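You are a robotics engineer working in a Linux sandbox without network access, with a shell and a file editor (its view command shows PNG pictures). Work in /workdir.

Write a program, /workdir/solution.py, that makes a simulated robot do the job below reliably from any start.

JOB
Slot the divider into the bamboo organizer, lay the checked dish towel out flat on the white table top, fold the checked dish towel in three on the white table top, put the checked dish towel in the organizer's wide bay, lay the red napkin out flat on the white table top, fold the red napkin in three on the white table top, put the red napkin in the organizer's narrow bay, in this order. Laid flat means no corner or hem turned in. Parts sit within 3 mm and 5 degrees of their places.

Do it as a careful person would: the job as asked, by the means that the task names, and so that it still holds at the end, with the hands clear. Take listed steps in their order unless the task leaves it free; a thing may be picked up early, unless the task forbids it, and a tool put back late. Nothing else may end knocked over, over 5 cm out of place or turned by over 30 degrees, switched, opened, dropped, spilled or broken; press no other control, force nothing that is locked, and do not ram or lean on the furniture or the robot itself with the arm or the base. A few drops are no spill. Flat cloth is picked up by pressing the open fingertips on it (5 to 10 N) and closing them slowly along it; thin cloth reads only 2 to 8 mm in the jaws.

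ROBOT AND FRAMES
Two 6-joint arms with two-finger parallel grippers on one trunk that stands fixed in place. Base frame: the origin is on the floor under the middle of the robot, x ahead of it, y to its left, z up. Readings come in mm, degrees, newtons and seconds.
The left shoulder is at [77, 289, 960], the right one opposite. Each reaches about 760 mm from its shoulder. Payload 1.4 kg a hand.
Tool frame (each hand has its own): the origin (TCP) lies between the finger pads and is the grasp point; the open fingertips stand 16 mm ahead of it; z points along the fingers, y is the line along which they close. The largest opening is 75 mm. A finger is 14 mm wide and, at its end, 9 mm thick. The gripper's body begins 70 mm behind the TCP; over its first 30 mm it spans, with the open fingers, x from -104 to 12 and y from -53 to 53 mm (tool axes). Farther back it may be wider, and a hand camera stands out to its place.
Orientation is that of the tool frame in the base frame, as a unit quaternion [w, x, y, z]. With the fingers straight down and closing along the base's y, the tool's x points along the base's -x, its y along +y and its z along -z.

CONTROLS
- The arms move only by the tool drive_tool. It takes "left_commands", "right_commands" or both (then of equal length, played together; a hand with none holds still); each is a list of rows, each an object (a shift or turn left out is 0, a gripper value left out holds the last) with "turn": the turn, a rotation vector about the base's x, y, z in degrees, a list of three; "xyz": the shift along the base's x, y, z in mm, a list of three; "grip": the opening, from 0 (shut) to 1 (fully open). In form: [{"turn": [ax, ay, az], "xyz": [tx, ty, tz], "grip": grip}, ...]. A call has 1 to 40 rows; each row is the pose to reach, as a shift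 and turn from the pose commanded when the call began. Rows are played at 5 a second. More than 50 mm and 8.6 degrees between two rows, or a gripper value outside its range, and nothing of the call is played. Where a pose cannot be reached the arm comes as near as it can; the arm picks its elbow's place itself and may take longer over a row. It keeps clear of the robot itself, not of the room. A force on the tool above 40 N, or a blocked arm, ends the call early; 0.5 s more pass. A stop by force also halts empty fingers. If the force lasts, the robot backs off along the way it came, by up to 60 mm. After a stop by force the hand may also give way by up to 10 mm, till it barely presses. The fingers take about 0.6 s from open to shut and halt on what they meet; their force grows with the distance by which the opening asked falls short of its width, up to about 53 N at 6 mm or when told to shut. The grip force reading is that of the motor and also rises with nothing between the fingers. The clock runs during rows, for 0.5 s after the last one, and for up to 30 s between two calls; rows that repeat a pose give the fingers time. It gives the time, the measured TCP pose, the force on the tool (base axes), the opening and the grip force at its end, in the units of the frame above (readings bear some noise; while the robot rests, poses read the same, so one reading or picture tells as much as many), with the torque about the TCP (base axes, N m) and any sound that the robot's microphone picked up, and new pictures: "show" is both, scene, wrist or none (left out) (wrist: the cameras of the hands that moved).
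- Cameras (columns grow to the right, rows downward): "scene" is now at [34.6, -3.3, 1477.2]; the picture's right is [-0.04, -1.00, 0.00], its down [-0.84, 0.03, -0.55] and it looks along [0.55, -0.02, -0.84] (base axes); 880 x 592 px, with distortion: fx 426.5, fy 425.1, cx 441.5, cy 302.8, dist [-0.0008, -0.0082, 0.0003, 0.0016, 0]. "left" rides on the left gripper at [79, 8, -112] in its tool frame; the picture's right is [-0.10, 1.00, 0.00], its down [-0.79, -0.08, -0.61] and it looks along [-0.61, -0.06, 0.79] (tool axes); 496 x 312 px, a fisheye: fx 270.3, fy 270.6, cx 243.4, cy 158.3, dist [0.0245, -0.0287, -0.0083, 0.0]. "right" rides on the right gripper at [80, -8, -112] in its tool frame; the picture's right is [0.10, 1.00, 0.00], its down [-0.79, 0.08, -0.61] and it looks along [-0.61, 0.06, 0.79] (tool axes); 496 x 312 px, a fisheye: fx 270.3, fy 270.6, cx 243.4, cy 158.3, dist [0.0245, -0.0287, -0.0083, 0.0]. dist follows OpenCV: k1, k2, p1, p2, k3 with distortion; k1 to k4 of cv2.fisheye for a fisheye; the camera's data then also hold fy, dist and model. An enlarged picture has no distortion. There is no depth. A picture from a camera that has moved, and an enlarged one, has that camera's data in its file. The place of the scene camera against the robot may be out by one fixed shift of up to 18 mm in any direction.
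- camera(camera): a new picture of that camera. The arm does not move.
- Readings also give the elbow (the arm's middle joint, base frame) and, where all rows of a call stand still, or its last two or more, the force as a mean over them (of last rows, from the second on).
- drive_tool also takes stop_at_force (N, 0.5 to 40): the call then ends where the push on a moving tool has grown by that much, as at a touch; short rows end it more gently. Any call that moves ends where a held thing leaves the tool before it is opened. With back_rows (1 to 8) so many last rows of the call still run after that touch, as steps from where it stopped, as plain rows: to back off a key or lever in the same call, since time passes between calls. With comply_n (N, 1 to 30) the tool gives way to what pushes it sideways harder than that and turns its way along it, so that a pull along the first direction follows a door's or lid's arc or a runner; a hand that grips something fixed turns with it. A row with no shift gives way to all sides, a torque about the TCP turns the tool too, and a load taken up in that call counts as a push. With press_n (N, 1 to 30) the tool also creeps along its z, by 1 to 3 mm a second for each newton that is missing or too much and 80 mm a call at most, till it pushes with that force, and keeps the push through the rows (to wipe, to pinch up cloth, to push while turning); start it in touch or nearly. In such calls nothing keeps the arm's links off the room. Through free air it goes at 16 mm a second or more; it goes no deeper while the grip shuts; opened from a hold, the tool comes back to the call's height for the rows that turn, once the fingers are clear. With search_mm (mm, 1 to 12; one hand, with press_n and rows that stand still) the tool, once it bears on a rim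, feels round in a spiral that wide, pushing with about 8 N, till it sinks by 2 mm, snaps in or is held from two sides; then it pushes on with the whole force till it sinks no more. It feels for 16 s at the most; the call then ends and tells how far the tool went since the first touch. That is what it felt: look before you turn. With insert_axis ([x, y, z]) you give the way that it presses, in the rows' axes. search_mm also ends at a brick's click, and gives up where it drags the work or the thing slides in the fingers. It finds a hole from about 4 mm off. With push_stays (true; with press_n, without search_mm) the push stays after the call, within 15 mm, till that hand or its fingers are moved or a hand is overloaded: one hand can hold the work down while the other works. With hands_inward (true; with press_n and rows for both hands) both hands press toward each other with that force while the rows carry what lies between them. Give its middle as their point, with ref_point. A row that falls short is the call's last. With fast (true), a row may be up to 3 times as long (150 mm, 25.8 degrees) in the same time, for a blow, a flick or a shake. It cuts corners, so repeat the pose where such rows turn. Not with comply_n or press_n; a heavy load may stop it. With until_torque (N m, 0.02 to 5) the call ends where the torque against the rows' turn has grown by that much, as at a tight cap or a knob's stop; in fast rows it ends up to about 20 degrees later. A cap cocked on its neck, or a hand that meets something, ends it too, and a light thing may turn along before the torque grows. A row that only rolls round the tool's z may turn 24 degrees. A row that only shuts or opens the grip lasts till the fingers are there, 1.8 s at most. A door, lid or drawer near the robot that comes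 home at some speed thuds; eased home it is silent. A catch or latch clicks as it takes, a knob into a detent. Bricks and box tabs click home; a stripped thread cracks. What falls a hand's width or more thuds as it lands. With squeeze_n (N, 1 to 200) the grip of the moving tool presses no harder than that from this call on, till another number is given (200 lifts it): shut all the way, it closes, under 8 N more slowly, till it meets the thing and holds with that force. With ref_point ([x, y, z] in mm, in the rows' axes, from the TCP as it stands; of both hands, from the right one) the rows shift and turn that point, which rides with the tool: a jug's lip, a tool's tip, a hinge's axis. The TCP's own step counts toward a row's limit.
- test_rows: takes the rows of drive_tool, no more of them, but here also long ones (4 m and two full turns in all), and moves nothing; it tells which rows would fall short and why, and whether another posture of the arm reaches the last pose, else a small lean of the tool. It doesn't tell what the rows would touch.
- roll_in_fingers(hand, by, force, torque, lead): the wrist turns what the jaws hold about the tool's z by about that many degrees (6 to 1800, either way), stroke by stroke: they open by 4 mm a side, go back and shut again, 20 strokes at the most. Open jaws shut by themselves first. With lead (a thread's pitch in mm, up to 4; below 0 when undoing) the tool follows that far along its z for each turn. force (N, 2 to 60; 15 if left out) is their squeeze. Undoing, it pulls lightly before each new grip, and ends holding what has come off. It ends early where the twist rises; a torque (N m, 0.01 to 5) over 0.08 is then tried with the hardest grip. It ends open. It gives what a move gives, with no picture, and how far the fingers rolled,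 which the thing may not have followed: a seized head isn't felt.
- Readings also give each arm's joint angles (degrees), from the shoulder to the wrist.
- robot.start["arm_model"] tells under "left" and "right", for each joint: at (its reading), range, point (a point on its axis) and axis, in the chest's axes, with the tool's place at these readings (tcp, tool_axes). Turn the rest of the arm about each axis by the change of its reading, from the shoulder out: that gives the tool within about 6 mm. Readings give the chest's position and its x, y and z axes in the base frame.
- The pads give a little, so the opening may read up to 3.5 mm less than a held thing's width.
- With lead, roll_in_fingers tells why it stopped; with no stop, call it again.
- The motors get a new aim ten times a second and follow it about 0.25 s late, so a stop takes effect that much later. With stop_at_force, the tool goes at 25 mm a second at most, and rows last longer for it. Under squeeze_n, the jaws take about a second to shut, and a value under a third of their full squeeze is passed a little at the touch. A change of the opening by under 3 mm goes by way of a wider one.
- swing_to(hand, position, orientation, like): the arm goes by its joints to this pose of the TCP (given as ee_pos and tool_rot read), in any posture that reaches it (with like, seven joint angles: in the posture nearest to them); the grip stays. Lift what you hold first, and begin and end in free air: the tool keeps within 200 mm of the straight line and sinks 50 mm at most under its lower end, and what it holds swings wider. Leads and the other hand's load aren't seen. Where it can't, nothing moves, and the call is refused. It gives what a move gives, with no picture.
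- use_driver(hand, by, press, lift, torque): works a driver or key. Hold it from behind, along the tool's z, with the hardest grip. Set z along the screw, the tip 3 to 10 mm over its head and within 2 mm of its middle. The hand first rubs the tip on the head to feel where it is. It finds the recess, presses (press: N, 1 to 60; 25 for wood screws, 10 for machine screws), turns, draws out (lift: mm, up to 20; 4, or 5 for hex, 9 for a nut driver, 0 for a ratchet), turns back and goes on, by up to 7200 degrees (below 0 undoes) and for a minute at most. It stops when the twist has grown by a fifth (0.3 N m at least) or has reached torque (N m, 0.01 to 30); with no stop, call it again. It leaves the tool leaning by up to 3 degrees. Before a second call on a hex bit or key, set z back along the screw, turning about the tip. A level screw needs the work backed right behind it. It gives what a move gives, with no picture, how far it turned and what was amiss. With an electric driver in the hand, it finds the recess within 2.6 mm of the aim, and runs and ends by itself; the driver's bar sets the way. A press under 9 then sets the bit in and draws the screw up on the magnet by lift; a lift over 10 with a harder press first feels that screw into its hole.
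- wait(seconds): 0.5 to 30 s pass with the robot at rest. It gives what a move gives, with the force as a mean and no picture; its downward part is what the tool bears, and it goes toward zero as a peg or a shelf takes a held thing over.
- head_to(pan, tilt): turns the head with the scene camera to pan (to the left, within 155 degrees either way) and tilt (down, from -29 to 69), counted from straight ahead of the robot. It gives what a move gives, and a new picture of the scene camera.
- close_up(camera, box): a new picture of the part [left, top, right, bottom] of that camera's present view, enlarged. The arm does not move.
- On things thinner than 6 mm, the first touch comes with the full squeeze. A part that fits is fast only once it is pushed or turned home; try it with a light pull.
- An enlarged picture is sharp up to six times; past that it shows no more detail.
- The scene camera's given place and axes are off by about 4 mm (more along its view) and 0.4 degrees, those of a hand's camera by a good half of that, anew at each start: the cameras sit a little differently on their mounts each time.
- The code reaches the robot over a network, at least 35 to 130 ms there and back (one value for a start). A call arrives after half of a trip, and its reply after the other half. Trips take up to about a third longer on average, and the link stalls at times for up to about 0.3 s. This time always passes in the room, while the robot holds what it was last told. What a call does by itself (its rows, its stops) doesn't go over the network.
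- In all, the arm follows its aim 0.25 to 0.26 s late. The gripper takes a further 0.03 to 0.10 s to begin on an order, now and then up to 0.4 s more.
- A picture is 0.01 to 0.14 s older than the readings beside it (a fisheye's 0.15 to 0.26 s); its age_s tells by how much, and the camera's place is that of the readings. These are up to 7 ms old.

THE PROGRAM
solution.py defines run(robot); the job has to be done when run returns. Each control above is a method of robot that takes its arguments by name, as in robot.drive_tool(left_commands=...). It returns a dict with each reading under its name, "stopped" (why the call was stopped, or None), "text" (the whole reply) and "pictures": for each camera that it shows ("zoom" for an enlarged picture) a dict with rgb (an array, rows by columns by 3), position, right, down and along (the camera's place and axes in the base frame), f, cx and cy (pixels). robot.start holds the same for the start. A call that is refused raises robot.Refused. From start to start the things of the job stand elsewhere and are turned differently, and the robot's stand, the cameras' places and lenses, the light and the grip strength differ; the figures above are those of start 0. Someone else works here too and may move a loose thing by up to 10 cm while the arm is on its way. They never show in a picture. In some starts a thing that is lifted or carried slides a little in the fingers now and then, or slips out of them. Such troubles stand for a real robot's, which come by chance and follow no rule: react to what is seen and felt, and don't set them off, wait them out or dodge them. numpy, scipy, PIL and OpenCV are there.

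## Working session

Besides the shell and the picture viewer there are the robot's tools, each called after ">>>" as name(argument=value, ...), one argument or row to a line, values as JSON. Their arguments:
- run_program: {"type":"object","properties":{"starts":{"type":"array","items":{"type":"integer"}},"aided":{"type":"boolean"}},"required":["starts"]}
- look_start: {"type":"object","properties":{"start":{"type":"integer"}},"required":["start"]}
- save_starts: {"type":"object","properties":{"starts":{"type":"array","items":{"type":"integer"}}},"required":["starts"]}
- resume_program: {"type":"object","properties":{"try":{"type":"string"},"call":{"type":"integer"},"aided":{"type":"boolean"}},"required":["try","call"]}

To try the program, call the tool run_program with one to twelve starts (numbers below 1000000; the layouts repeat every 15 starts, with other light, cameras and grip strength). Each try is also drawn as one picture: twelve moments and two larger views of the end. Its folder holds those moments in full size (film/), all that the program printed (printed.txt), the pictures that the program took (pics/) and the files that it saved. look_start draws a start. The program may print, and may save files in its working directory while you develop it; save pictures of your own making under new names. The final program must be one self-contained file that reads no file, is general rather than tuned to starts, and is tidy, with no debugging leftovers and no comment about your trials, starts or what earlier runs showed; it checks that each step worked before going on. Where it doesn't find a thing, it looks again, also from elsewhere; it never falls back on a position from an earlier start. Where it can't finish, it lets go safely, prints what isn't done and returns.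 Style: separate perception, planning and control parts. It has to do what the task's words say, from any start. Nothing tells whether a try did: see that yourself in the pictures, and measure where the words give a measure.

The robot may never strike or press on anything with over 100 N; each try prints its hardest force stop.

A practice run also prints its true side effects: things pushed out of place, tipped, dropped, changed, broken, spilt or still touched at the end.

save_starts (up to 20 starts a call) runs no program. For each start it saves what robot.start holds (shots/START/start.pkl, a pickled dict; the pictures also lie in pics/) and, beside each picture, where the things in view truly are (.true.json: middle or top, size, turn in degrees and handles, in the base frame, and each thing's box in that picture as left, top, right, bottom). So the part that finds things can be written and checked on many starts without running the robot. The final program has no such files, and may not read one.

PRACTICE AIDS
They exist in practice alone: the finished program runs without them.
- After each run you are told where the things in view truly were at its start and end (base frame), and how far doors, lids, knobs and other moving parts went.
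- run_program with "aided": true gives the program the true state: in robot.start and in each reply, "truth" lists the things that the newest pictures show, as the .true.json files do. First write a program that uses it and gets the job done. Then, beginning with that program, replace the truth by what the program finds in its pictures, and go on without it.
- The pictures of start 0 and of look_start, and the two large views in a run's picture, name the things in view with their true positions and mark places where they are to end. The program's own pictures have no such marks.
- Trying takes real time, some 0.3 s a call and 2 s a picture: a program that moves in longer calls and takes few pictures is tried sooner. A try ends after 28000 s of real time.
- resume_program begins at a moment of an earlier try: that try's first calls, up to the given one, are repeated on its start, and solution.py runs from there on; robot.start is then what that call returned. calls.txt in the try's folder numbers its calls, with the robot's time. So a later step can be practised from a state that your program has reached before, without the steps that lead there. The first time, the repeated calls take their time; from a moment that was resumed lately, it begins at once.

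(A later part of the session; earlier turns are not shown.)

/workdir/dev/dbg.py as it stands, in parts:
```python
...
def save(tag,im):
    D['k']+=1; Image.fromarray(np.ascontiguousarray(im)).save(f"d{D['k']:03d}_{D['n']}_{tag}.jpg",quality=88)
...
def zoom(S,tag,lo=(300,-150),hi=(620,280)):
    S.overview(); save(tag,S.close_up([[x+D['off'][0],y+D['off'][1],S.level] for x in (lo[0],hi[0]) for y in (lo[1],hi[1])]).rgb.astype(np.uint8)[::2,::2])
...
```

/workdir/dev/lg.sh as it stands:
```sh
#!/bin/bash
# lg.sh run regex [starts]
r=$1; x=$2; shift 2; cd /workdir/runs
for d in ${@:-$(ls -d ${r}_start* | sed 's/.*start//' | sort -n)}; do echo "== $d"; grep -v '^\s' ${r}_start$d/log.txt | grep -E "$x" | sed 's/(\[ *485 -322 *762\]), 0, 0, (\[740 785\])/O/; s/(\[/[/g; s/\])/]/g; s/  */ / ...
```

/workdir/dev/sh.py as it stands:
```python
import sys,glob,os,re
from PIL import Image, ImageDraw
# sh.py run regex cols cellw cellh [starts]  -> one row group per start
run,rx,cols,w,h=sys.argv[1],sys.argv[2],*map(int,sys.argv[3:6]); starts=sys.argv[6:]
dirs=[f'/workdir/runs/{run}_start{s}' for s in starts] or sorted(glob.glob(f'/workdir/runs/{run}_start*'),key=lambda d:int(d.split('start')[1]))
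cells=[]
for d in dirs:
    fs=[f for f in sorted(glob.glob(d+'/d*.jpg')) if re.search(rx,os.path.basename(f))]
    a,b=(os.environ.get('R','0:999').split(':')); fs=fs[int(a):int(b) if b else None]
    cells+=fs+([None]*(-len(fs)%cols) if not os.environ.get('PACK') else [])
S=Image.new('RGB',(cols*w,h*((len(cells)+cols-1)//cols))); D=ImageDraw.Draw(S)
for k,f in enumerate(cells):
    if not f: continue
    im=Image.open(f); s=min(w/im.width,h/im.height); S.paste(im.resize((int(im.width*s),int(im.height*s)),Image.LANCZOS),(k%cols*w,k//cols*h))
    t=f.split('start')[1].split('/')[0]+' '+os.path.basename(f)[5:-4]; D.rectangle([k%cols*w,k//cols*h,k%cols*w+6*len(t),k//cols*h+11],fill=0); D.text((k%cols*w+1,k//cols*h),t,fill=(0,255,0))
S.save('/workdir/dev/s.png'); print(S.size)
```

```bash
cd /workdir; W=150 dev/lg.sh 046 'SETB|seated|organizer|pressed|divider fit|Error|keep s0'
```

```text
== 1
[4 t=3] organizer [ 485.2 -329.4] 0.01 989.01
[6 t=3] organizer [ 485. -322.] 0.01 984.06
[25 t=30] organizer [ 485. -322.1] 0.02 996.21
[27 t=30] organizer [ 485. -322.] 0.01 996.25
[47 t=57] organizer [ 485.1 -322. ] 0.02 992.17
[52 t=64] divider fit [ 0.2 -0. -0. ] 362.5 meas [677.4 41.3 772. ] 88.12 -0.02 true [677.0, 41.0, 772.0] -92.0 [746.0, 798.0]
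[61 t=84] organizer [ 485. -322.] 0.02 700.61
[61 t=84] organizer shift [-0. 0. -0.]
[69 t=94] divider fit [ 0.8 -1.5 0. ] 352.24 meas [ 484.2 -345.3 824.6] 0.48 0.0 true [485.0, -345.0, 825.0] -179.0 [799.0, 852.0]
[74 t=104] pressed 6 [-2.2 0.4 -2.2]
[80 t=110] organizer [ 483.3 -322.1] -0.04 961.82
[81 t=110] divider fit [-6.7 -0.1 -0. ] 461.93 meas [ 476.6 -345.2 771. ] 0.07 0.0 true [483.0, -345.0, 771.0] -180.0 [745.0, 797.0]
[81 t=110] seated [-6.7 -0.1 -0. ] 461.93
[82 t=110] keep s0
[83 t=110] seated ([ 483, -345, 771], -180, 0, [745, 797]) ([ 483, -322, 762], 0, 0, [740, 785]) [ 0.5 -0.4 -0.4] 29.7
[146 t=217] organizer [ 483.3 -322. ] -0.04 906.5
[229 t=361] organizer [ 483.3 -322. ] -0.04 898.41
== 7
[4 t=4] organizer [ 498. -325.2] 0.25 808.52
[6 t=4] organizer [ 485. -321.9] 0.26 809.43
[25 t=32] organizer [ 485. -321.9] 0.26 805.46
[27 t=32] organizer [ 485. -321.9] 0.26 809.42
[47 t=60] organizer [ 485. -322.] 0.26 803.49
[52 t=65] divider fit [-0.1 0. -0. ] 134.74 meas [702.3 -11.1 772. ] 63.15 -0.01 true [704.0, -12.0, 772.0] -117.0 [746.0, 798.0]
[61 t=81] organizer [ 484.9 -322. ] 0.25 520.5
[61 t=81] organizer shift [-0.1 -0. -0. ]
[69 t=92] divider fit [-2.4 -0.2 -0. ] 550.08 meas [ 481.5 -344.7 824.9] 1.05 -0.35 true [481.0, -344.0, 826.0] -179.0 [800.0, 852.0]
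[74 t=102] pressed 6 [-0.6 0.4 -2. ]
[80 t=109] organizer [ 483.5 -321.8] 0.19 847.04
[81 t=109] divider fit [-0. -0.2 -0. ] 508.72 meas [ 483.6 -345. 771. ] 0.07 -0.01 true [483.0, -344.0, 771.0] 180.0 [745.0, 797.0]
[81 t=109] seated [-0. -0.2 -0. ] 508.72
[82 t=109] keep s0
[83 t=109] seated ([ 483, -344, 771], 180, 0, [745, 797]) ([ 484, -322, 762], 0, 0, [740, 785]) [1. 0.1 0.6] 30.0
[150 t=223] organizer [ 483.6 -321.7] 0.19 820.57
[242 t=384] organizer [ 483.6 -321.7] 0.19 818.61
== 26
[4 t=4] organizer [ 489. -320.1] -0.08 1006.97
[6 t=4] organizer [ 485. -322.1] -0.08 1013.03
[26 t=34] organizer [ 485. -322.1] -0.09 1011.1
[28 t=34] organizer [ 485. -322.1] -0.09 1034.58
[49 t=64] organizer [ 485. -322.1] -0.09 1015.04
[54 t=70] divider fit [0.4 0.2 0. ] 278.84 meas [724.2 -64.2 772. ] -87.58 0.02 true [722.0, -64.0, 772.0] -88.0 [746.0, 798.0]
[63 t=91] organizer [ 484.9 -322.9] -0.03 780.31
[63 t=91] organizer shift [-0.1 -0.8 -0. ]
[71 t=102] divider fit [-2.1 0.2 -0. ] 323.69 meas [ 483. -343.7 823.5] -0.42 0.18 true [484.0, -342.0, 824.0] 180.0 [798.0, 851.0]
[76 t=112] pressed 6 [ 3.4 -0.7 10.2]
[78 t=114] pressed 11 [ 3.8 -0.7 7.5]
[82 t=119] pressed 16 [ 6.4 -1.3 -8.8]
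[88 t=126] organizer [ 482.5 -322.5] -0.09 1081.52
[89 t=126] divider fit [ 6. -0.5 0. ] 192.52 meas [ 488.4 -345.9 771. ] 0.23 0.01 true [489.0, -344.0, 791.0] 179.0 [745.0, 838.0]
[89 t=126] seated [ 6. -0.5 0. ] 192.52
[90 t=126] keep s0
[91 t=126] seated ([ 489, -344, 791], 179, 8, [745, 838]) ([ 482, -322, 762], 0, 0, [740, 785]) [-0.5 -0.4 -0.3] 30.4
[154 t=236] organizer [ 482.4 -322.1] -0.15 1001.24
[252 t=419] organizer [ 482.4 -322.1] -0.15 995.18
== 28
[4 t=4] organizer [ 488.3 -311.2] 0.07 1078.16
[6 t=4] organizer [ 485. -322.] 0.09 1090.22
[25 t=30] organizer [ 485. -321.9] 0.08 1070.65
[27 t=30] organizer [ 485. -322.] 0.08 1076.48
[47 t=57] organizer [ 485. -322.] 0.08 1096.06
[52 t=64] divider fit [-0.2 -0.1 -0. ] 182.8 meas [692.7 2. 772. ] -64.05 0.01 true [693.0, 2.0, 772.0] -64.0 [746.0, 798.0]
[61 t=80] organizer [ 484.9 -322.1] 0.08 773.12
[61 t=80] organizer shift [-0.1 -0.1 -0. ]
[70 t=92] divider fit [ 4.8 1.1 -0.1] 291.05 meas [ 488.6 -343.1 826.5] -0.11 -0.19 true [489.0, -343.0, 827.0] 180.0 [800.0, 855.0]
[75 t=101] pressed 6 [ 2.1 0.2 18.8]
[77 t=103] pressed 11 [ 1.9 0.6 17.6]
[79 t=104] pressed 16 [ 1.8 0.6 16.9]
[84 t=110] organizer [ 484.2 -322.1] 0.06 761.38
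[84 t=110] organizer shift [-0.8 -0.1 -0. ]
[90 t=119] SETBACK the fingers meet nothing below them
[94 t=124] SETBACK the divider is not in view
[96 t=126] SETBACK the divider is not in view
[98 t=128] SETBACK the divider is not in view
[100 t=129] SETBACK the divider is not in view
[102 t=130] SETBACK the divider is not in view
[104 t=132] SETBACK the divider is not in view
[106 t=134] SETBACK the divider is not in view
[108 t=135] SETBACK the divider is not in view
[108 t=135] S); keep(S,'cal'); slot_divider(S); keep(S,'s0'); tlog(S,'seated')
== 31
[4 t=4] organizer [ 476. -317.] -0.04 932.43
[6 t=4] organizer [ 484.9 -322. ] -0.03 938.54
[25 t=31] organizer [ 484.9 -322. ] -0.03 938.5
[27 t=31] organizer [ 484.9 -322. ] -0.03 936.52
[47 t=59] organizer [ 484.9 -322. ] -0.04 942.45
[52 t=66] divider fit [0.2 0.1 0. ] 386.44 meas [678.5 42.1 772. ] 87.88 -0.0 true [677.0, 41.0, 772.0] -92.0 [746.0, 798.0]
[64 t=86] organizer [ 484.9 -322.1] -0.04 661.89
[64 t=86] organizer shift [ 0. -0.1 0. ]
[72 t=96] divider fit [ 6. -2.2 0. ] 377.0 meas [ 490.4 -345.1 826. ] 0.48 -0.02 true [491.0, -345.0, 826.0] -180.0 [799.0, 853.0]
[77 t=106] pressed 6 [-0. 0.9 -1. ]
[83 t=112] organizer [ 484.2 -321.9] -0.06 881.2
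[84 t=112] divider fit [-6.1 -0.6 -0. ] 456.22 meas [ 478.1 -345.4 771. ] -0.09 -0.0 true [485.0, -345.0, 771.0] 180.0 [745.0, 797.0]
[84 t=112] seated [-6.1 -0.6 -0. ] 456.22
[85 t=112] keep s0
[86 t=112] seated ([ 485, -345, 771], 180, 0, [745, 797]) ([ 484, -322, 762], 0, 0, [740, 785]) [-0.4 0. -0.8] 30.1
[148 t=215] organizer [ 484.3 -321.9] -0.06 929.11
[231 t=374] organizer [ 484.3 -321.9] -0.06 925.19
== 48
[4 t=4] organizer [ 469.3 -316.1] 0.18 1102.15
[6 t=4] organizer [ 485.1 -322.1] 0.17 1107.08
[25 t=32] organizer [ 485.1 -322. ] 0.18 1106.76
[27 t=32] organizer [ 485.1 -322.1] 0.17 1090.57
[47 t=61] organizer [ 485.1 -322. ] 0.17 1116.88
[52 t=68] divider fit [-0.1 0.1 0. ] 523.49 meas [653.5 3.1 772. ] -86.53 0.01 true [653.0, 1.0, 772.0] -86.0 [746.0, 798.0]
[61 t=84] organizer [ 485.3 -322. ] 0.18 805.26
[61 t=84] organizer shift [0.1 0. 0. ]
[69 t=94] divider fit [0. 0.3 0. ] 280.12 meas [ 485.3 -343.2 825. ] -0.24 0.04 true [488.0, -346.0, 825.0] -180.0 [798.0, 853.0]
[74 t=104] pressed 6 [-3.3 1.3 -1.3]
[80 t=110] organizer [ 485. -322.1] 0.16 1088.57
[81 t=110] divider fit [-5.4 -0.6 -0. ] 445.31 meas [ 479.7 -345.7 771. ] 0.31 -0.01 true [484.0, -345.0, 771.0] -180.0 [745.0, 797.0]
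[81 t=110] seated [-5.4 -0.6 -0. ] 445.31
[82 t=110] keep s0
[83 t=110] seated ([ 484, -345, 771], -180, 0, [745, 797]) ([ 485, -322, 762], 0, 0, [740, 785]) [ 0. 0.5 -1.6] 30.8
[137 t=203] organizer [ 485. -322.1] 0.17 1080.65
[149 t=226] SETBACK stopped in row 10 (right hand): the force on the tool passed its limit at 40 N (the readings are from after the stop); the command
```

```bash
cd /workdir; W=125 dev/lg.sh 046 'look|edge|pinched|clamped|hang|laid' | sed 's/| true.*//' ; PACK= python3 dev/sh.py 046 'clamp|hangr|over|done' 8 200 150 1 7 26 31
```

```text
== 1
[85 t=110] look che cover 0.29 c [476.1 37.8] [129.1 194. ] yaw 18.48 slack inf fold 136.85 
[96 t=128] look che cover 0.78 c [481.6 24. ] [213.6 313.7] yaw -7.27 slack inf fold 184.33 
[111 t=148] look che cover 0.98 c [458.5 60.6] [263.1 372.9] yaw 0.31 slack 19.59 fold 243.57 
[111 t=148] edge hang True
[127 t=175] look che cover 1.02 c [450.9 60.3] [267.2 382.9] yaw -0.41 slack 3.56 fold 253.55 
[138 t=202] pinched {'left': 2.1, 'right': 2.9}
[145 t=217] look che cover 0.36 c [458. 2.4] [268.9 134.5] yaw -13.18 slack 250.08 fold 7.86 
[160 t=240] clamped 3.4
[163 t=244] hang 3.4
[167 t=255] laid [ 587.6 -259.5 760.6] 3.5
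[174 t=263] look red cover 0.28 c [479. 346.4] [110.9 128.4] yaw 27.0 slack inf fold 136.1 
[184 t=282] look red cover 0.64 c [429.6 44.4] [159.5 236.4] yaw -27.33 slack inf fold 153.37 
[195 t=300] look red cover 0.93 c [450.6 94.9] [231.5 237.3] yaw -0.45 slack 13.23 fold 154.29 
[195 t=300] edge hang True
[210 t=326] look red cover 0.99 c [449.7 96.3] [241.6 241.6] yaw -0.85 slack 3.35 fold 158.56 
[221 t=348] pinched {'left': 1.8, 'right': 2.2}
[228 t=361] look red cover 0.33 c [450.1 71.9] [244.5 78.9] yaw 0.4 slack 165.16 fold 4.11 
[242 t=388] clamped 3.5
[245 t=392] hang 3.2
[249 t=404] laid [ 580.7 -407.9 761.9] 3.2
== 7
[85 t=109] look che cover 0.29 c [474.8 37.9] [129.2 193.9] yaw 18.79 slack inf fold 136.77 
[100 t=132] look che cover 0.78 c [476.6 28.2] [219.4 322.5] yaw -3.8 slack inf fold 193.18 
[116 t=154] look che cover 0.98 c [454.5 60.6] [262.6 372.7] yaw 0.03 slack 18.74 fold 243.39 
[116 t=154] edge hang True
[131 t=180] look che cover 1.02 c [447.3 61.3] [266.9 383.9] yaw -0.65 slack 3.77 fold 254.52 
[142 t=208] pinched {'left': 2.6, 'right': 2.7}
[149 t=223] look che cover 0.36 c [453.8 9.5] [268.4 134.3] yaw -8.33 slack 251.16 fold 9.19 
[169 t=252] clamped 3.3
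[172 t=256] hang 3.2
[176 t=267] laid [ 588.7 -256.8 760.1] 3.3
[183 t=276] look red cover 0.28 c [476.9 346.7] [111. 128.1] yaw 27.12 slack inf fold 136.02 
[193 t=295] look red cover 0.64 c [425.3 48.7] [159.2 236.4] yaw -24.76 slack inf fold 153.37 
[208 t=321] look red cover 0.8 c [464.2 92.4] [197. 237.2] yaw -0.61 slack 53.13 fold 154.25 
[208 t=321] edge hang True
[223 t=347] look red cover 0.99 c [443.8 97.8] [242.4 242.3] yaw -2.13 slack 3.84 fold 159.29 
[234 t=370] pinched {'left': 2.2, 'right': 1.8}
[241 t=384] look red cover 0.33 c [444.4 73.6] [244.4 80.2] yaw -2.09 slack 164.85 fold 2.79 
[259 t=422] clamped 2.8
[262 t=426] hang 2.8
[266 t=438] laid [ 576.9 -407.3 763.5] 2.8
== 26
[93 t=126] look che cover 0.3 c [476.8 37.2] [130. 195.] yaw 18.54 slack inf fold 136.01 
[104 t=145] look che cover 0.78 c [481.7 20.5] [218.6 314.6] yaw -5.47 slack inf fold 185.29 
[119 t=167] look che cover 0.98 c [454.2 61.9] [264. 372.3] yaw 0.25 slack 19.44 fold 242.97 
[119 t=167] edge hang True
[135 t=195] look che cover 1.03 c [449.3 61.9] [268.5 383.4] yaw -0.6 slack 2.95 fold 254.03 
[146 t=220] pinched {'left': 3.0, 'right': 2.8}
[153 t=236] look che cover 0.36 c [457.3 14.3] [274. 132.4] yaw -7.17 slack 271.7 fold 10.13 
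[167 t=264] clamped 7.8
[170 t=268] hang 4.5
[174 t=280] laid [ 587.1 -259.1 758.8] 4.5
[181 t=288] look red cover 0.28 c [480.3 346.8] [112. 128.6] yaw 26.95 slack inf fold 134.98 
[191 t=308] look red cover 0.64 c [430.5 37.6] [160.3 235.4] yaw -29.3 slack inf fold 152.4 
[207 t=334] look red cover 0.77 c [475.7 97.1] [190.2 238.9] yaw -0.86 slack inf fold 155.87 
[222 t=356] look red cover 0.75 c [459.5 103.4] [189.1 232.3] yaw -7.03 slack 53.87 fold 149.31 
[222 t=356] edge hang True
[233 t=378] look red cover 1.0 c [449.9 96.2] [241.2 243.2] yaw -3.3 slack 2.02 fold 160.2 
[244 t=406] pinched {'left': 2.1, 'right': 2.4}
[251 t=419] look red cover 0.33 c [451.2 64.4] [247.3 79.2] yaw -4.84 slack 163.76 fold 3.76 
[265 t=448] clamped 6.3
[268 t=452] hang 2.7
[272 t=465] laid [ 570.4 -404.5 775.9] 2.7
== 28
== 31
[88 t=112] look che cover 0.3 c [477. 39.2] [129.5 195.8] yaw 18.71 slack inf fold 136.52 
[103 t=135] look che cover 0.79 c [478.1 30.1] [221.6 324.5] yaw -4.25 slack inf fold 195.17 
[114 t=151] look che cover 0.98 c [453.9 66.7] [263.2 373.3] yaw 0.12 slack 19.12 fold 244.02 
[114 t=151] edge hang True
[129 t=177] look che cover 1.03 c [449.3 60.5] [267.8 383.7] yaw -0.82 slack 4.04 fold 254.41 
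[140 t=200] pinched {'left': 2.7, 'right': 2.8}
[147 t=215] look che cover 0.36 c [450.9 14.7] [269.7 134.4] yaw -4.53 slack 247.59 fold 6.39 
[162 t=248] clamped 3.8
[165 t=252] hang 3.7
[169 t=263] laid [ 589.9 -258.8 758.9] 3.7
[176 t=272] look red cover 0.28 c [480.9 349.3] [111.2 128.9] yaw 26.63 slack inf fold 135.77 
[186 t=290] look red cover 0.64 c [428.9 39.5] [160.8 236. ] yaw -28.88 slack 85.37 fold 152.98 
[197 t=309] look red cover 0.8 c [468.8 94.6] [196. 241.5] yaw -1.35 slack 49.6 fold 158.46 
[197 t=309] edge hang True
[212 t=338] look red cover 1.0 c [447.8 97.8] [243.5 242.5] yaw -0.9 slack 5.13 fold 159.49 
[223 t=360] pinched {'left': 2.0, 'right': 2.1}
[230 t=374] look red cover 0.36 c [454.7 68.5] [248.9 85.9] yaw -6.46 slack inf fold 9.35 
[245 t=398] clamped 3.3
[248 t=402] hang 2.4
[252 t=415] laid [ 578.4 -408. 764.4] 2.4
== 48
[85 t=110] look che cover 0.29 c [476.1 41.2] [129.3 198.6] yaw 19.19 slack inf fold 136.68 
[97 t=130] look che cover 0.77 c [473.3 25.5] [207.5 315.4] yaw -9.04 slack inf fold 186.06 
[108 t=146] look che cover 0.99 c [453.4 61.8] [263.6 375.9] yaw 0.65 slack 15.81 fold 246.53 
[108 t=146] edge hang True
[119 t=168] look che cover 1.03 c [448.2 59.3] [267.2 384.3] yaw -0.83 slack 4.31 fold 254.93 
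[127 t=186] pinched {'left': 2.8, 'right': 3.0}
[136 t=203] look che cover 0.36 c [460.2 14.2] [269.1 135. ] yaw -6.2 slack 248.6 fold 8.09 
(1600, 600)
```

View /workdir/dev/s.png

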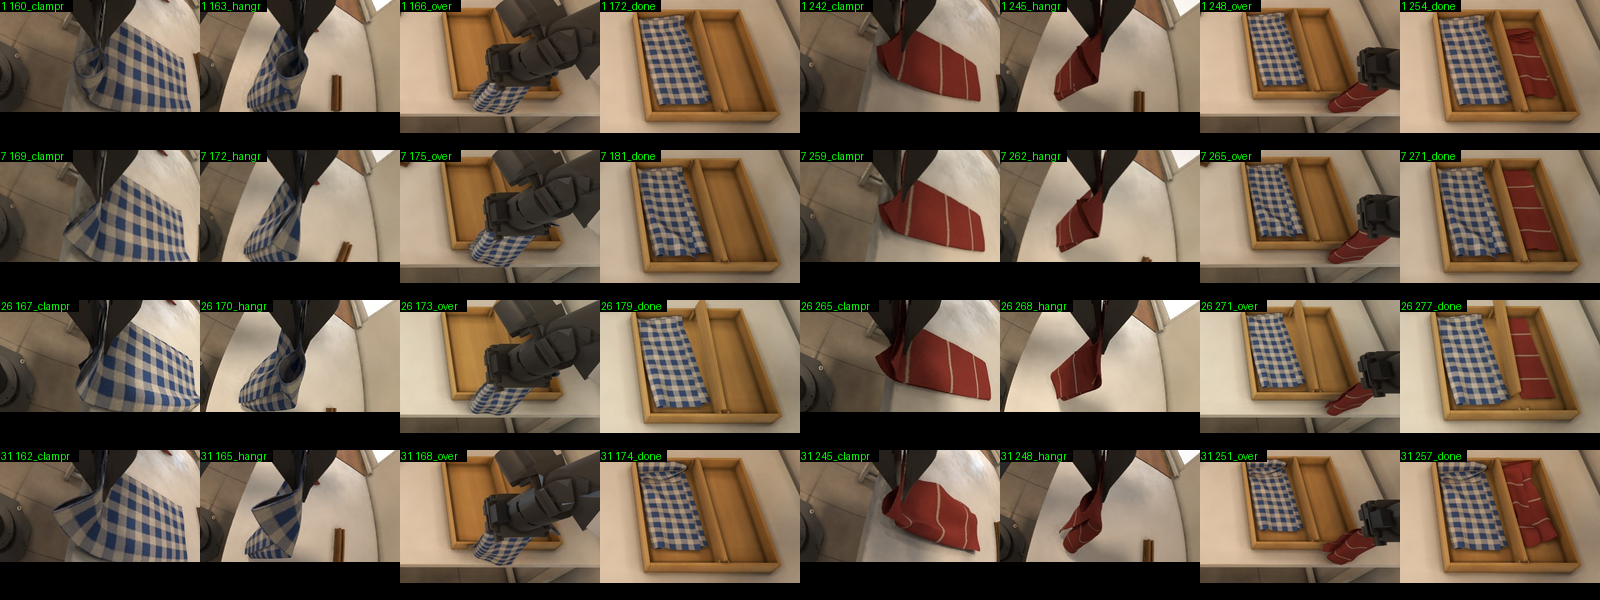

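```bash
cd /workdir; python3 - <<'E'
from PIL import Image
import glob
S=Image.new('RGB',(1600,1066))
for i,s in enumerate((1,7,26,31)):
    f=sorted(glob.glob(f'runs/046_start{s}/pics/*zoom.png'))[-1]; S.paste(Image.open(f).resize((800,533)),(800*(i%2),533*(i//2)))
S.save('dev/s.png')
E
grep -h "'name'" runs/046_start{1,7,31}/log.txt | cut -c1-420; tail -n 22 runs/046_start48/log.txt | cut -c1-260
```

```text
[172 t=263] {'name': 'checked dish towel', 'centre': [503.0, -261.0, 748.0], 'corners': [[367.0, -208.0, 746.0], [377.0, -340.0, 746.0], [632.0, -317.0, 769.0], [632.0, -184.0, 747.0]], 'top_z': 773.0}
[254 t=413] {'name': 'red napkin', 'centre': [505.0, -408.0, 749.0], 'corners': [[390.0, -375.0, 748.0], [394.0, -457.0, 746.0], [601.0, -444.0, 747.0], [596.0, -364.0, 746.0]], 'top_z': 775.0}
[181 t=276] {'name': 'checked dish towel', 'centre': [498.0, -255.0, 748.0], 'corners': [[365.0, -202.0, 746.0], [373.0, -335.0, 746.0], [633.0, -316.0, 759.0], [632.0, -183.0, 746.0]], 'top_z': 765.0}
[271 t=448] {'name': 'red napkin', 'centre': [505.0, -409.0, 747.0], 'corners': [[381.0, -375.0, 747.0], [384.0, -456.0, 746.0], [633.0, -441.0, 748.0], [627.0, -360.0, 746.0]], 'top_z': 756.0}
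[174 t=272] {'name': 'checked dish towel', 'centre': [514.0, -259.0, 749.0], 'corners': [[386.0, -201.0, 746.0], [391.0, -335.0, 748.0], [626.0, -322.0, 747.0], [634.0, -188.0, 774.0]], 'top_z': 779.0}
[257 t=423] {'name': 'red napkin', 'centre': [523.0, -403.0, 751.0], 'corners': [[390.0, -378.0, 746.0], [413.0, -457.0, 746.0], [634.0, -447.0, 783.0], [627.0, -357.0, 754.0]], 'top_z': 786.0}
[137 t=203] organizer [ 485.  -322.1] 0.17 1080.65
[137 t=203] slide {'right': (([384.5,  26.5]), ([326.2,  18.2]))}
[142 t=213] match right [0. 0.] 0.94 z -1.88 off [ 0.5 -0.1]
[149 t=226]    ! stopped in row 10 (right hand): the force on the tool passed its limit at 40 N (the readings are from after the stop); the commanded pose is now the measured one
[149 t=226] SETBACK stopped in row 10 (right hand): the force on the tool passed its limit at 40 N (the readings are from after the stop); the commanded pose is now the measured one
[149 t=226] Traceback (most recent call last):
  File "solution.py", line 1783, in run
    try: f(robot)
         ~^^^^^^^
  File "solution.py", line 1805, in run
    stow(S,seen); A.park(); zoom(S,'done',(320,-480),(680,-160)); log(truth(cloth.name)); keep(S,'in'+cloth.name[0])
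    ~~~~^^^^^^^^
  File "solution.py", line 1705, in stow
    edge = take_strip(station, sighting)
  File "solution.py", line 1694, in take_strip
    arms.work_through("right", poses[2:], widths[2:])
    ~~~~~~~~~~~~~~~~~^^^^^^^^^^^^^^^^^^^^^^^^^^^^^^^^
  File "solution.py", line 1239, in work_through
    raise Setback(stopped)
<run_path>.Setback: stopped in row 10 (right hand): the force on the tool passed its limit at 40 N (the readings are from after the stop); the commanded pose is now the measured one

[149 t=226] end real 282.51
```

View /workdir/dev/s.png

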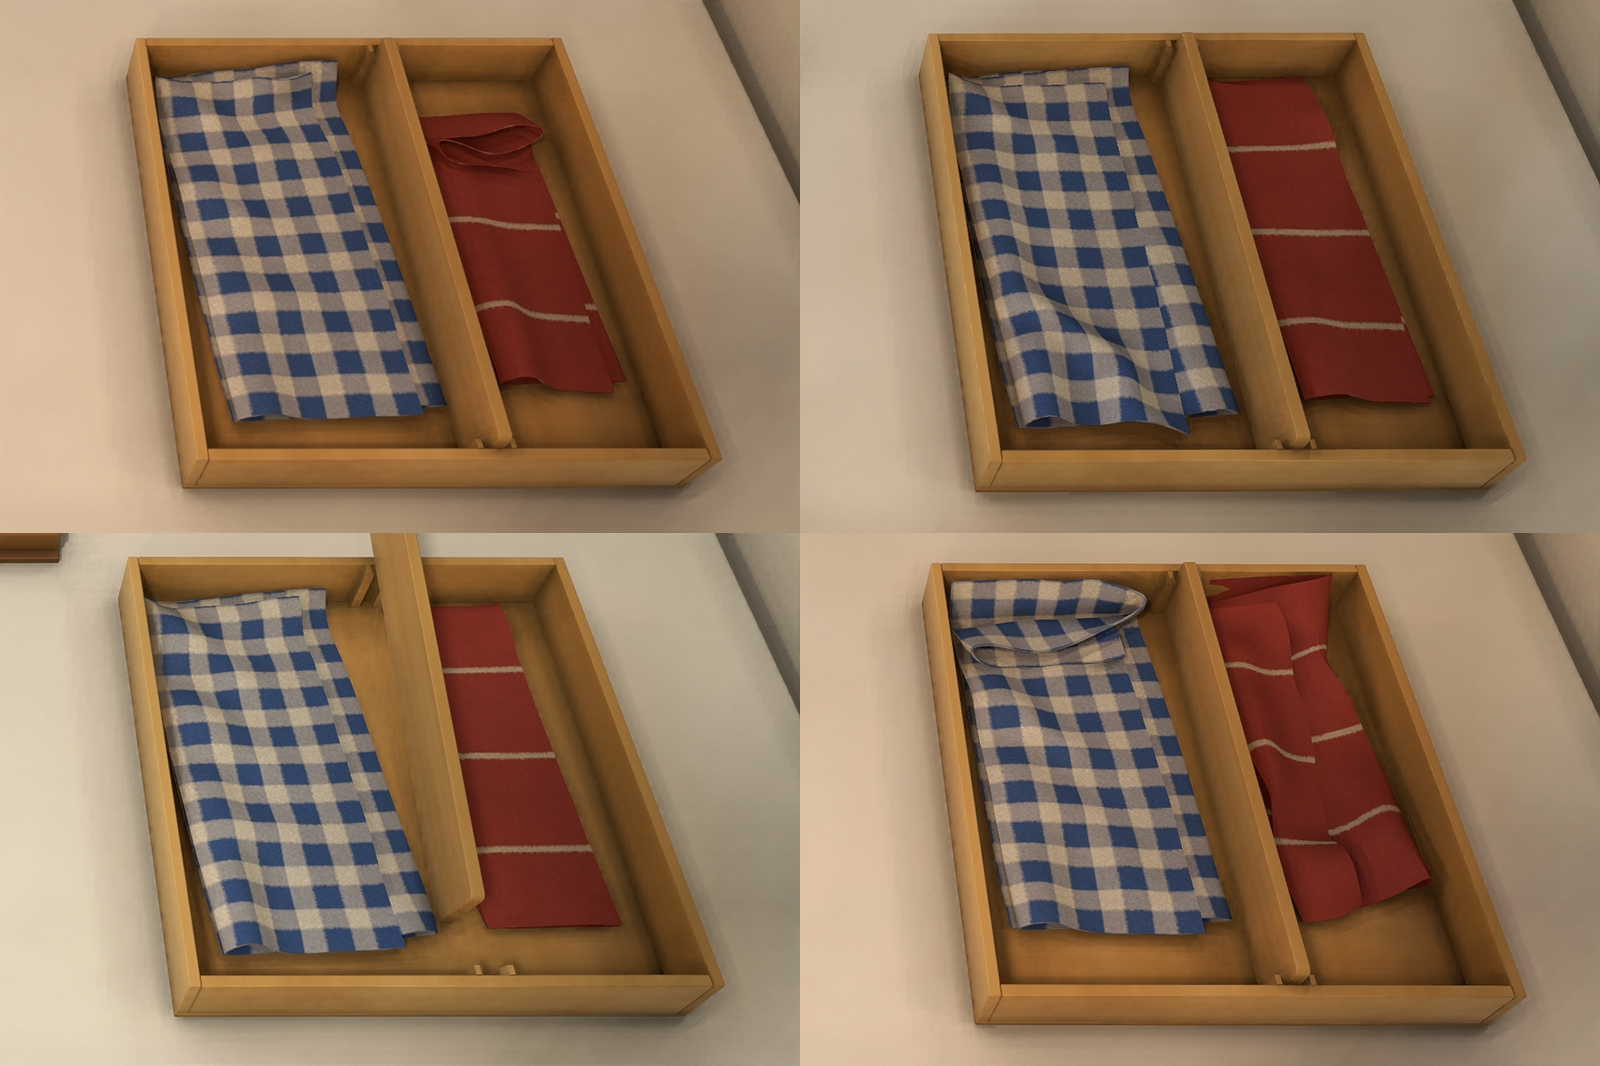

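```bash
cd /workdir; sed -n 72,95p runs/046_start28/calls.txt | cut -c1-150; grep -E '^\[(7[4-9]|8[0-9]|9[0-3]) ' runs/046_start28/log.txt | cut -c1-220;  grep -E '^\[(7[4-9]|8[0-4]) ' runs/046_start26/log.txt | cut -c1-220; ls runs/046_start28/pics | grep -E 'png' | tr '\n' ' '; ls runs/046_start28
```

```text
72 94.1 s drive_tool
73 97.0 s drive_tool
74 99.8 s drive_tool
75 101.1 s drive_tool
76 101.2 s camera
77 102.6 s drive_tool
78 102.6 s camera
79 104.0 s drive_tool
80 104.1 s camera
81 107.9 s drive_tool
82 109.9 s drive_tool
83 109.9 s camera
84 110.0 s close_up
85 112.1 s drive_tool
86 113.4 s drive_tool
87 114.8 s drive_tool
88 116.2 s drive_tool
89 117.5 s drive_tool
90 118.8 s drive_tool
91 119.6 s drive_tool
92 121.0 s drive_tool
93 124.4 s drive_tool
94 124.4 s camera
95 125.8 s head_to
[75 t=101] pressed 6 [ 2.1  0.2 18.8]
[76 t=101] press (([ 485, -344,  790]), 180, 7, ([745, 834])) (([ 484, -322,  762]), 0, 0, ([740, 785])) [-1.   0.5  5.2] 7.4
[77 t=103] pressed 11 [ 1.9  0.6 17.6]
[78 t=103] press (([ 485, -344,  789]), 180, 7, ([745, 834])) (([ 484, -322,  762]), 0, 0, ([740, 785])) [ 0.7 -0.3 10.6] 7.4
[79 t=104] pressed 16 [ 1.8  0.6 16.9]
[80 t=104] press (([ 485, -344,  789]), 180, 7, ([744, 834])) (([ 484, -322,  762]), 0, 0, ([740, 785])) [-0.6  0.6 16.3] 7.4
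[84 t=110] organizer [ 484.2 -322.1] 0.06 761.38
[84 t=110] organizer shift [-0.8 -0.1 -0. ]
[90 t=119] SETBACK the fingers meet nothing below them
[76 t=112] pressed 6 [ 3.4 -0.7 10.2]
[77 t=112] press (([ 488, -343,  791]), 179, 8, ([744, 837])) (([ 482, -322,  762]), 0, 0, ([740, 785])) [-3.2  0.2  6.5] 7.8
[78 t=114] pressed 11 [ 3.8 -0.7  7.5]
[79 t=114] press (([ 488, -343,  791]), 179, 8, ([744, 837])) (([ 482, -322,  762]), 0, 0, ([740, 785])) [-1.8  0.  10.9] 7.8
[82 t=119] pressed 16 [ 6.4 -1.3 -8.8]
[83 t=119] press (([ 489, -344,  791]), 179, 8, ([744, 838])) (([ 482, -322,  762]), 0, 0, ([740, 785])) [-1.6 -0.6 17.5] 7.6
000_left.png 000_right.png 000_scene.png 002_scene.png 003_scene.png 004_zoom.png 005_scene.png 006_zoom.png 009_right.png 013_right.png 016_right.png 020_right.png 028_scene.png 029_zoom.png 030_scene.png 031_zoom.png 035_left.png 038_left.png 042_left.png 045_left.png 054_scene.png 055_zoom.png 056_scene.png 057_zoom.png 060_scene.png 061_zoom.png 071_scene.png 072_zoom.png 082_scene.png 083_zoom.png 090_scene.png 092_scene.png 094_scene.png 098_scene.png 099_zoom.png 111_scene.png 112_scene.png 113_scene.png 114_scene.png 115_scene.png 116_scene.png 117_scene.png 118_scene.png 119_scene.png 120_scene.png 121_scene.png 122_scene.png 123_scene.png 124_scene.png 125_scene.png cal.pkl
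calls.txt
d001_52_div.jpg
d002_70_div.jpg
film
film.png
log.txt
pics
printed.txt
solution.py
```

```bash
cd /workdir; python3 - <<'E'
from PIL import Image
S=Image.new('RGB',(1600,1000))
d='runs/046_start28/pics/'
for i,f in enumerate(['006_zoom','072_zoom','092_scene','013_right']):
    im=Image.open(d+f+'.png')
    if 'scene' in f: im=im.crop((520,220,760,380))
    S.paste(im.resize((750,500),Image.LANCZOS),(800*(i%2),500*(i//2)))
S.save('dev/s.png')
E
```

```text
(no output)
```

View /workdir/dev/s.png

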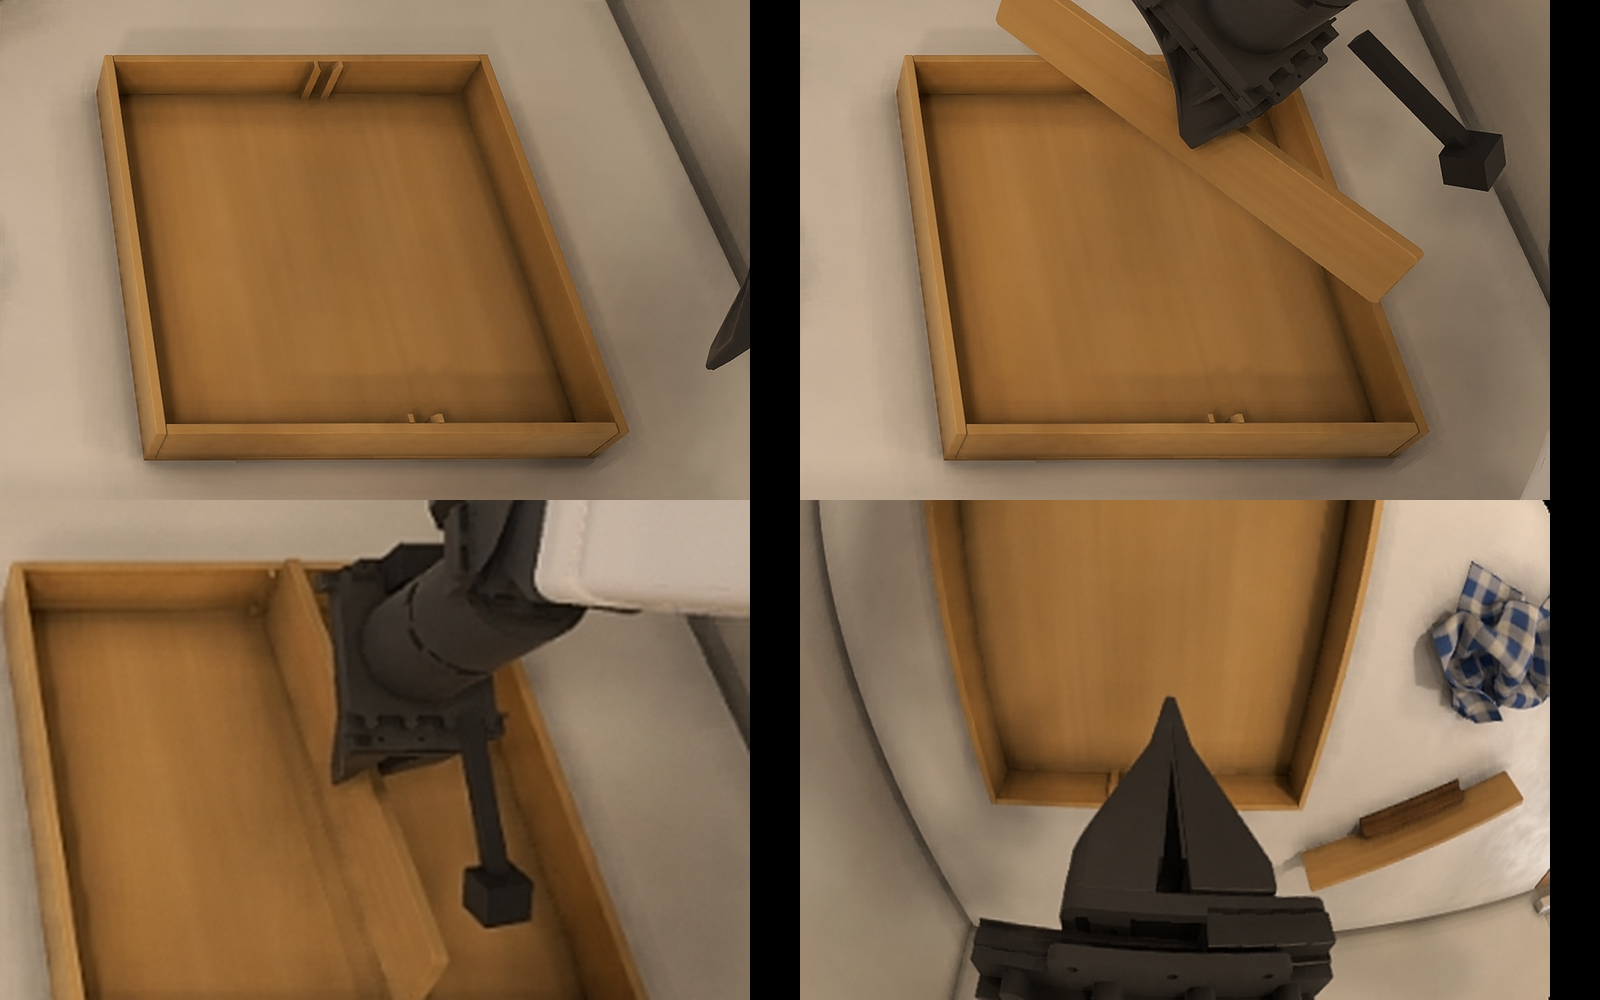

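```bash
cd /workdir; PACK=1 python3 dev/sh.py 046 'dip|clamp' 4 400 225 1 7 26 31 48; cat dev/zc.py | head -20
```

```text
(1600, 1125)
import sys,glob,re,json,os
import numpy as np
from PIL import Image, ImageDraw
# zc.py run box(l,t,r,b fractions) cols w  start:lookindex ...   -> crops of the program's zoom pictures that belong to 'look' images
run=sys.argv[1]; box=list(map(float,sys.argv[2].split(','))); cols,w=int(sys.argv[3]),int(sys.argv[4]); cells=[]
for a in sys.argv[5:]:
    s,ns=a.split(':'); d=f'/workdir/runs/{run}_start{s}'
    calls=[l.split() for l in open(d+'/calls.txt') if l[0].isdigit()]; zs=[int(c[0]) for c in calls if c[-1]=='close_up']; fs=sorted(glob.glob(d+'/pics/*zoom.png'))
    for n in ns.split(','):
        im=Image.open(fs[zs.index(int(n))]); W,H=im.size; cells.append((f'{s}:{n}',im.crop((box[0]*W,box[1]*H,box[2]*W,box[3]*H))))
h=int(w*cells[0][1].height/cells[0][1].width); S=Image.new('RGB',(cols*w,h*-(-len(cells)//cols))); D=ImageDraw.Draw(S)
for k,(t,im) in enumerate(cells): S.paste(im.resize((w,h),Image.LANCZOS),(k%cols*w,k//cols*h)); D.text((k%cols*w+2,k//cols*h),t,fill=(0,255,0))
S.save('/workdir/dev/s.png')
```

View /workdir/dev/s.png

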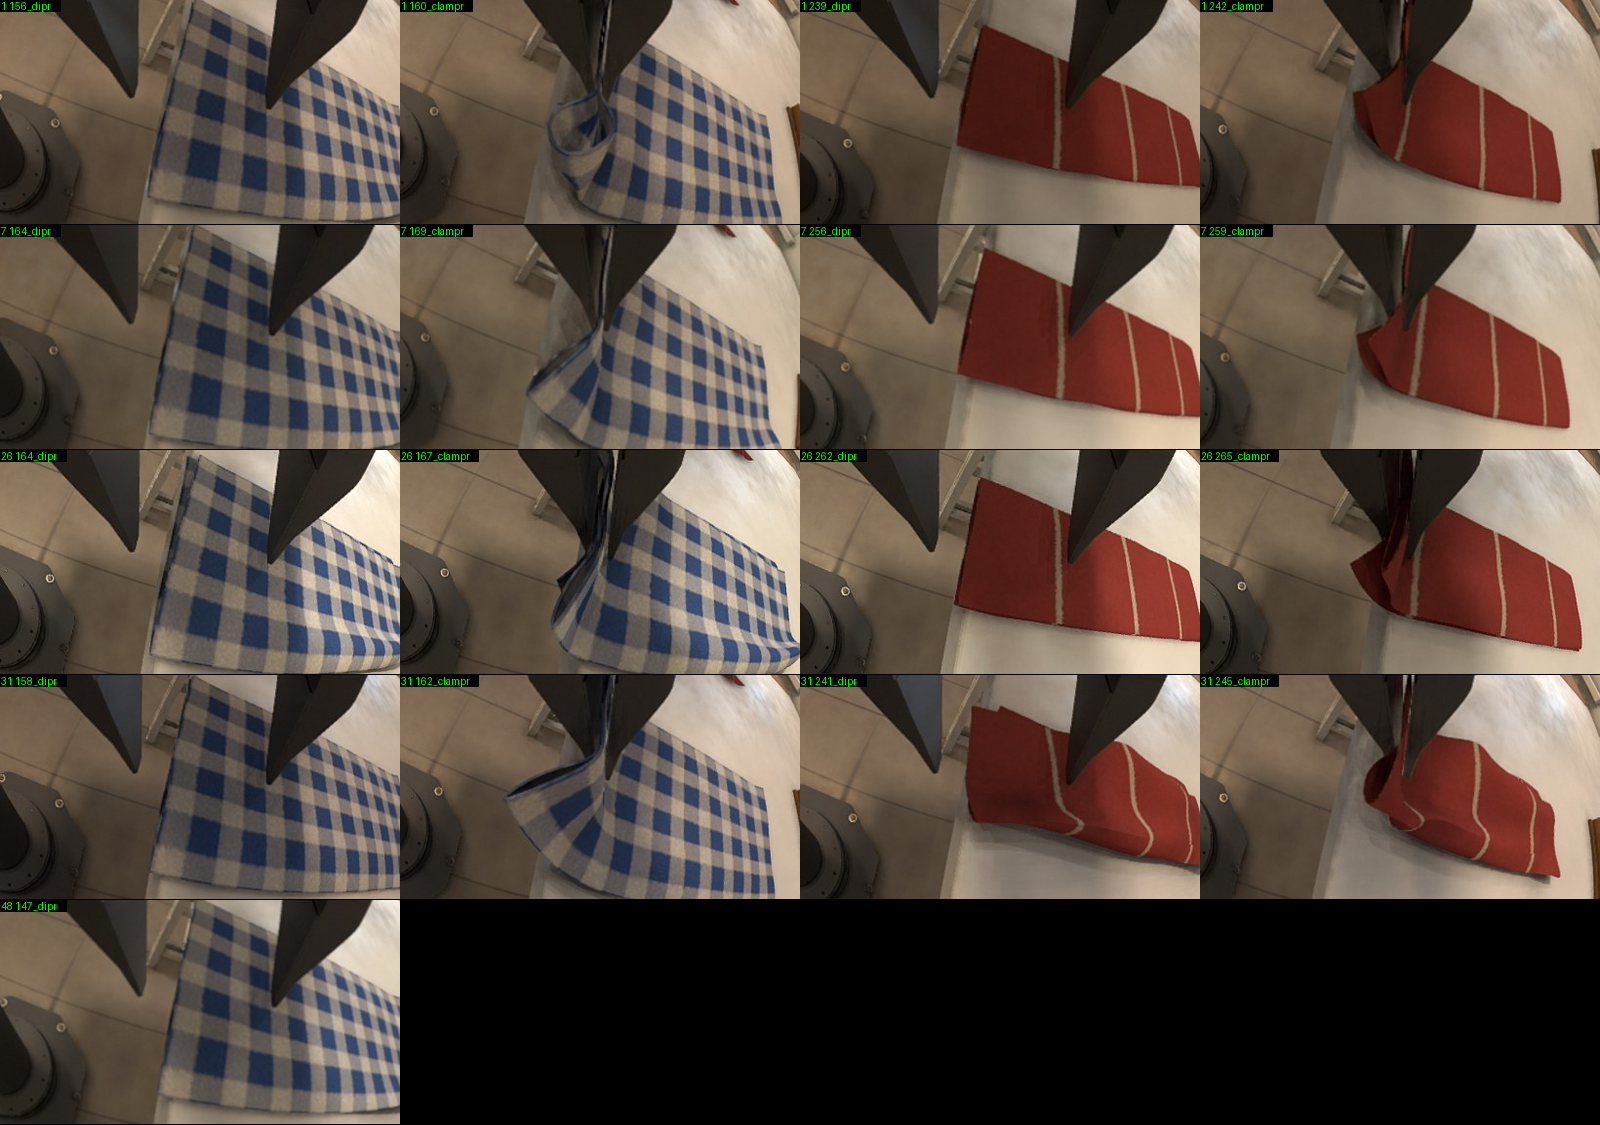

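```bash
cd /workdir; python3 dev/zc.py 046 0,0,1,1 4 400 1:145,228 7:149,241 26:153,251 31:147,230,212 48:136; grep -h '\] end {' runs/046_start*/log.txt | cut -c1-200
```

```text
[140 t=209] end {'left': (([572.8, -19.3, 756.9]), -11, 2.1), 'right': (([333.1, -16.5, 757.5]), 28, 2.9)}
[223 t=354] end {'left': (([562.1,  56. , 753.9]), 11, 1.8), 'right': (([344.6,  57.4, 756.1]), 29, 2.2)}
[148 t=228] end {'left': (([572.8, -16.6, 754.7]), -11, 3.0), 'right': (([329.7, -16.1, 755.7]), 28, 2.5)}
[246 t=411] end {'left': (([559.9,  49.8, 754.1]), 14, 2.1), 'right': (([342.2,  61. , 755.4]), 28, 2.4)}
[142 t=207] end {'left': (([571.3, -18.8, 756.4]), -6, 2.7), 'right': (([329.7, -16.2, 757.9]), 28, 2.8)}
[225 t=366] end {'left': (([561.7,  54. , 755.9]), 25, 2.0), 'right': (([343.3,  59.2, 756.6]), 29, 2.1)}
[131 t=195] end {'left': (([572.4, -23.6, 754.2]), -15, 2.9), 'right': (([331.7, -16.1, 755.4]), 28, 2.7)}
[144 t=215] end {'left': (([574.4, -20.6, 759.3]), -15, 2.6), 'right': (([330.5, -15. , 757.3]), 29, 2.7)}
[236 t=376] end {'left': (([553.4,  54.6, 754.9]), 11, 2.1), 'right': (([335. ,  61. , 756.4]), 28, 1.8)}
```

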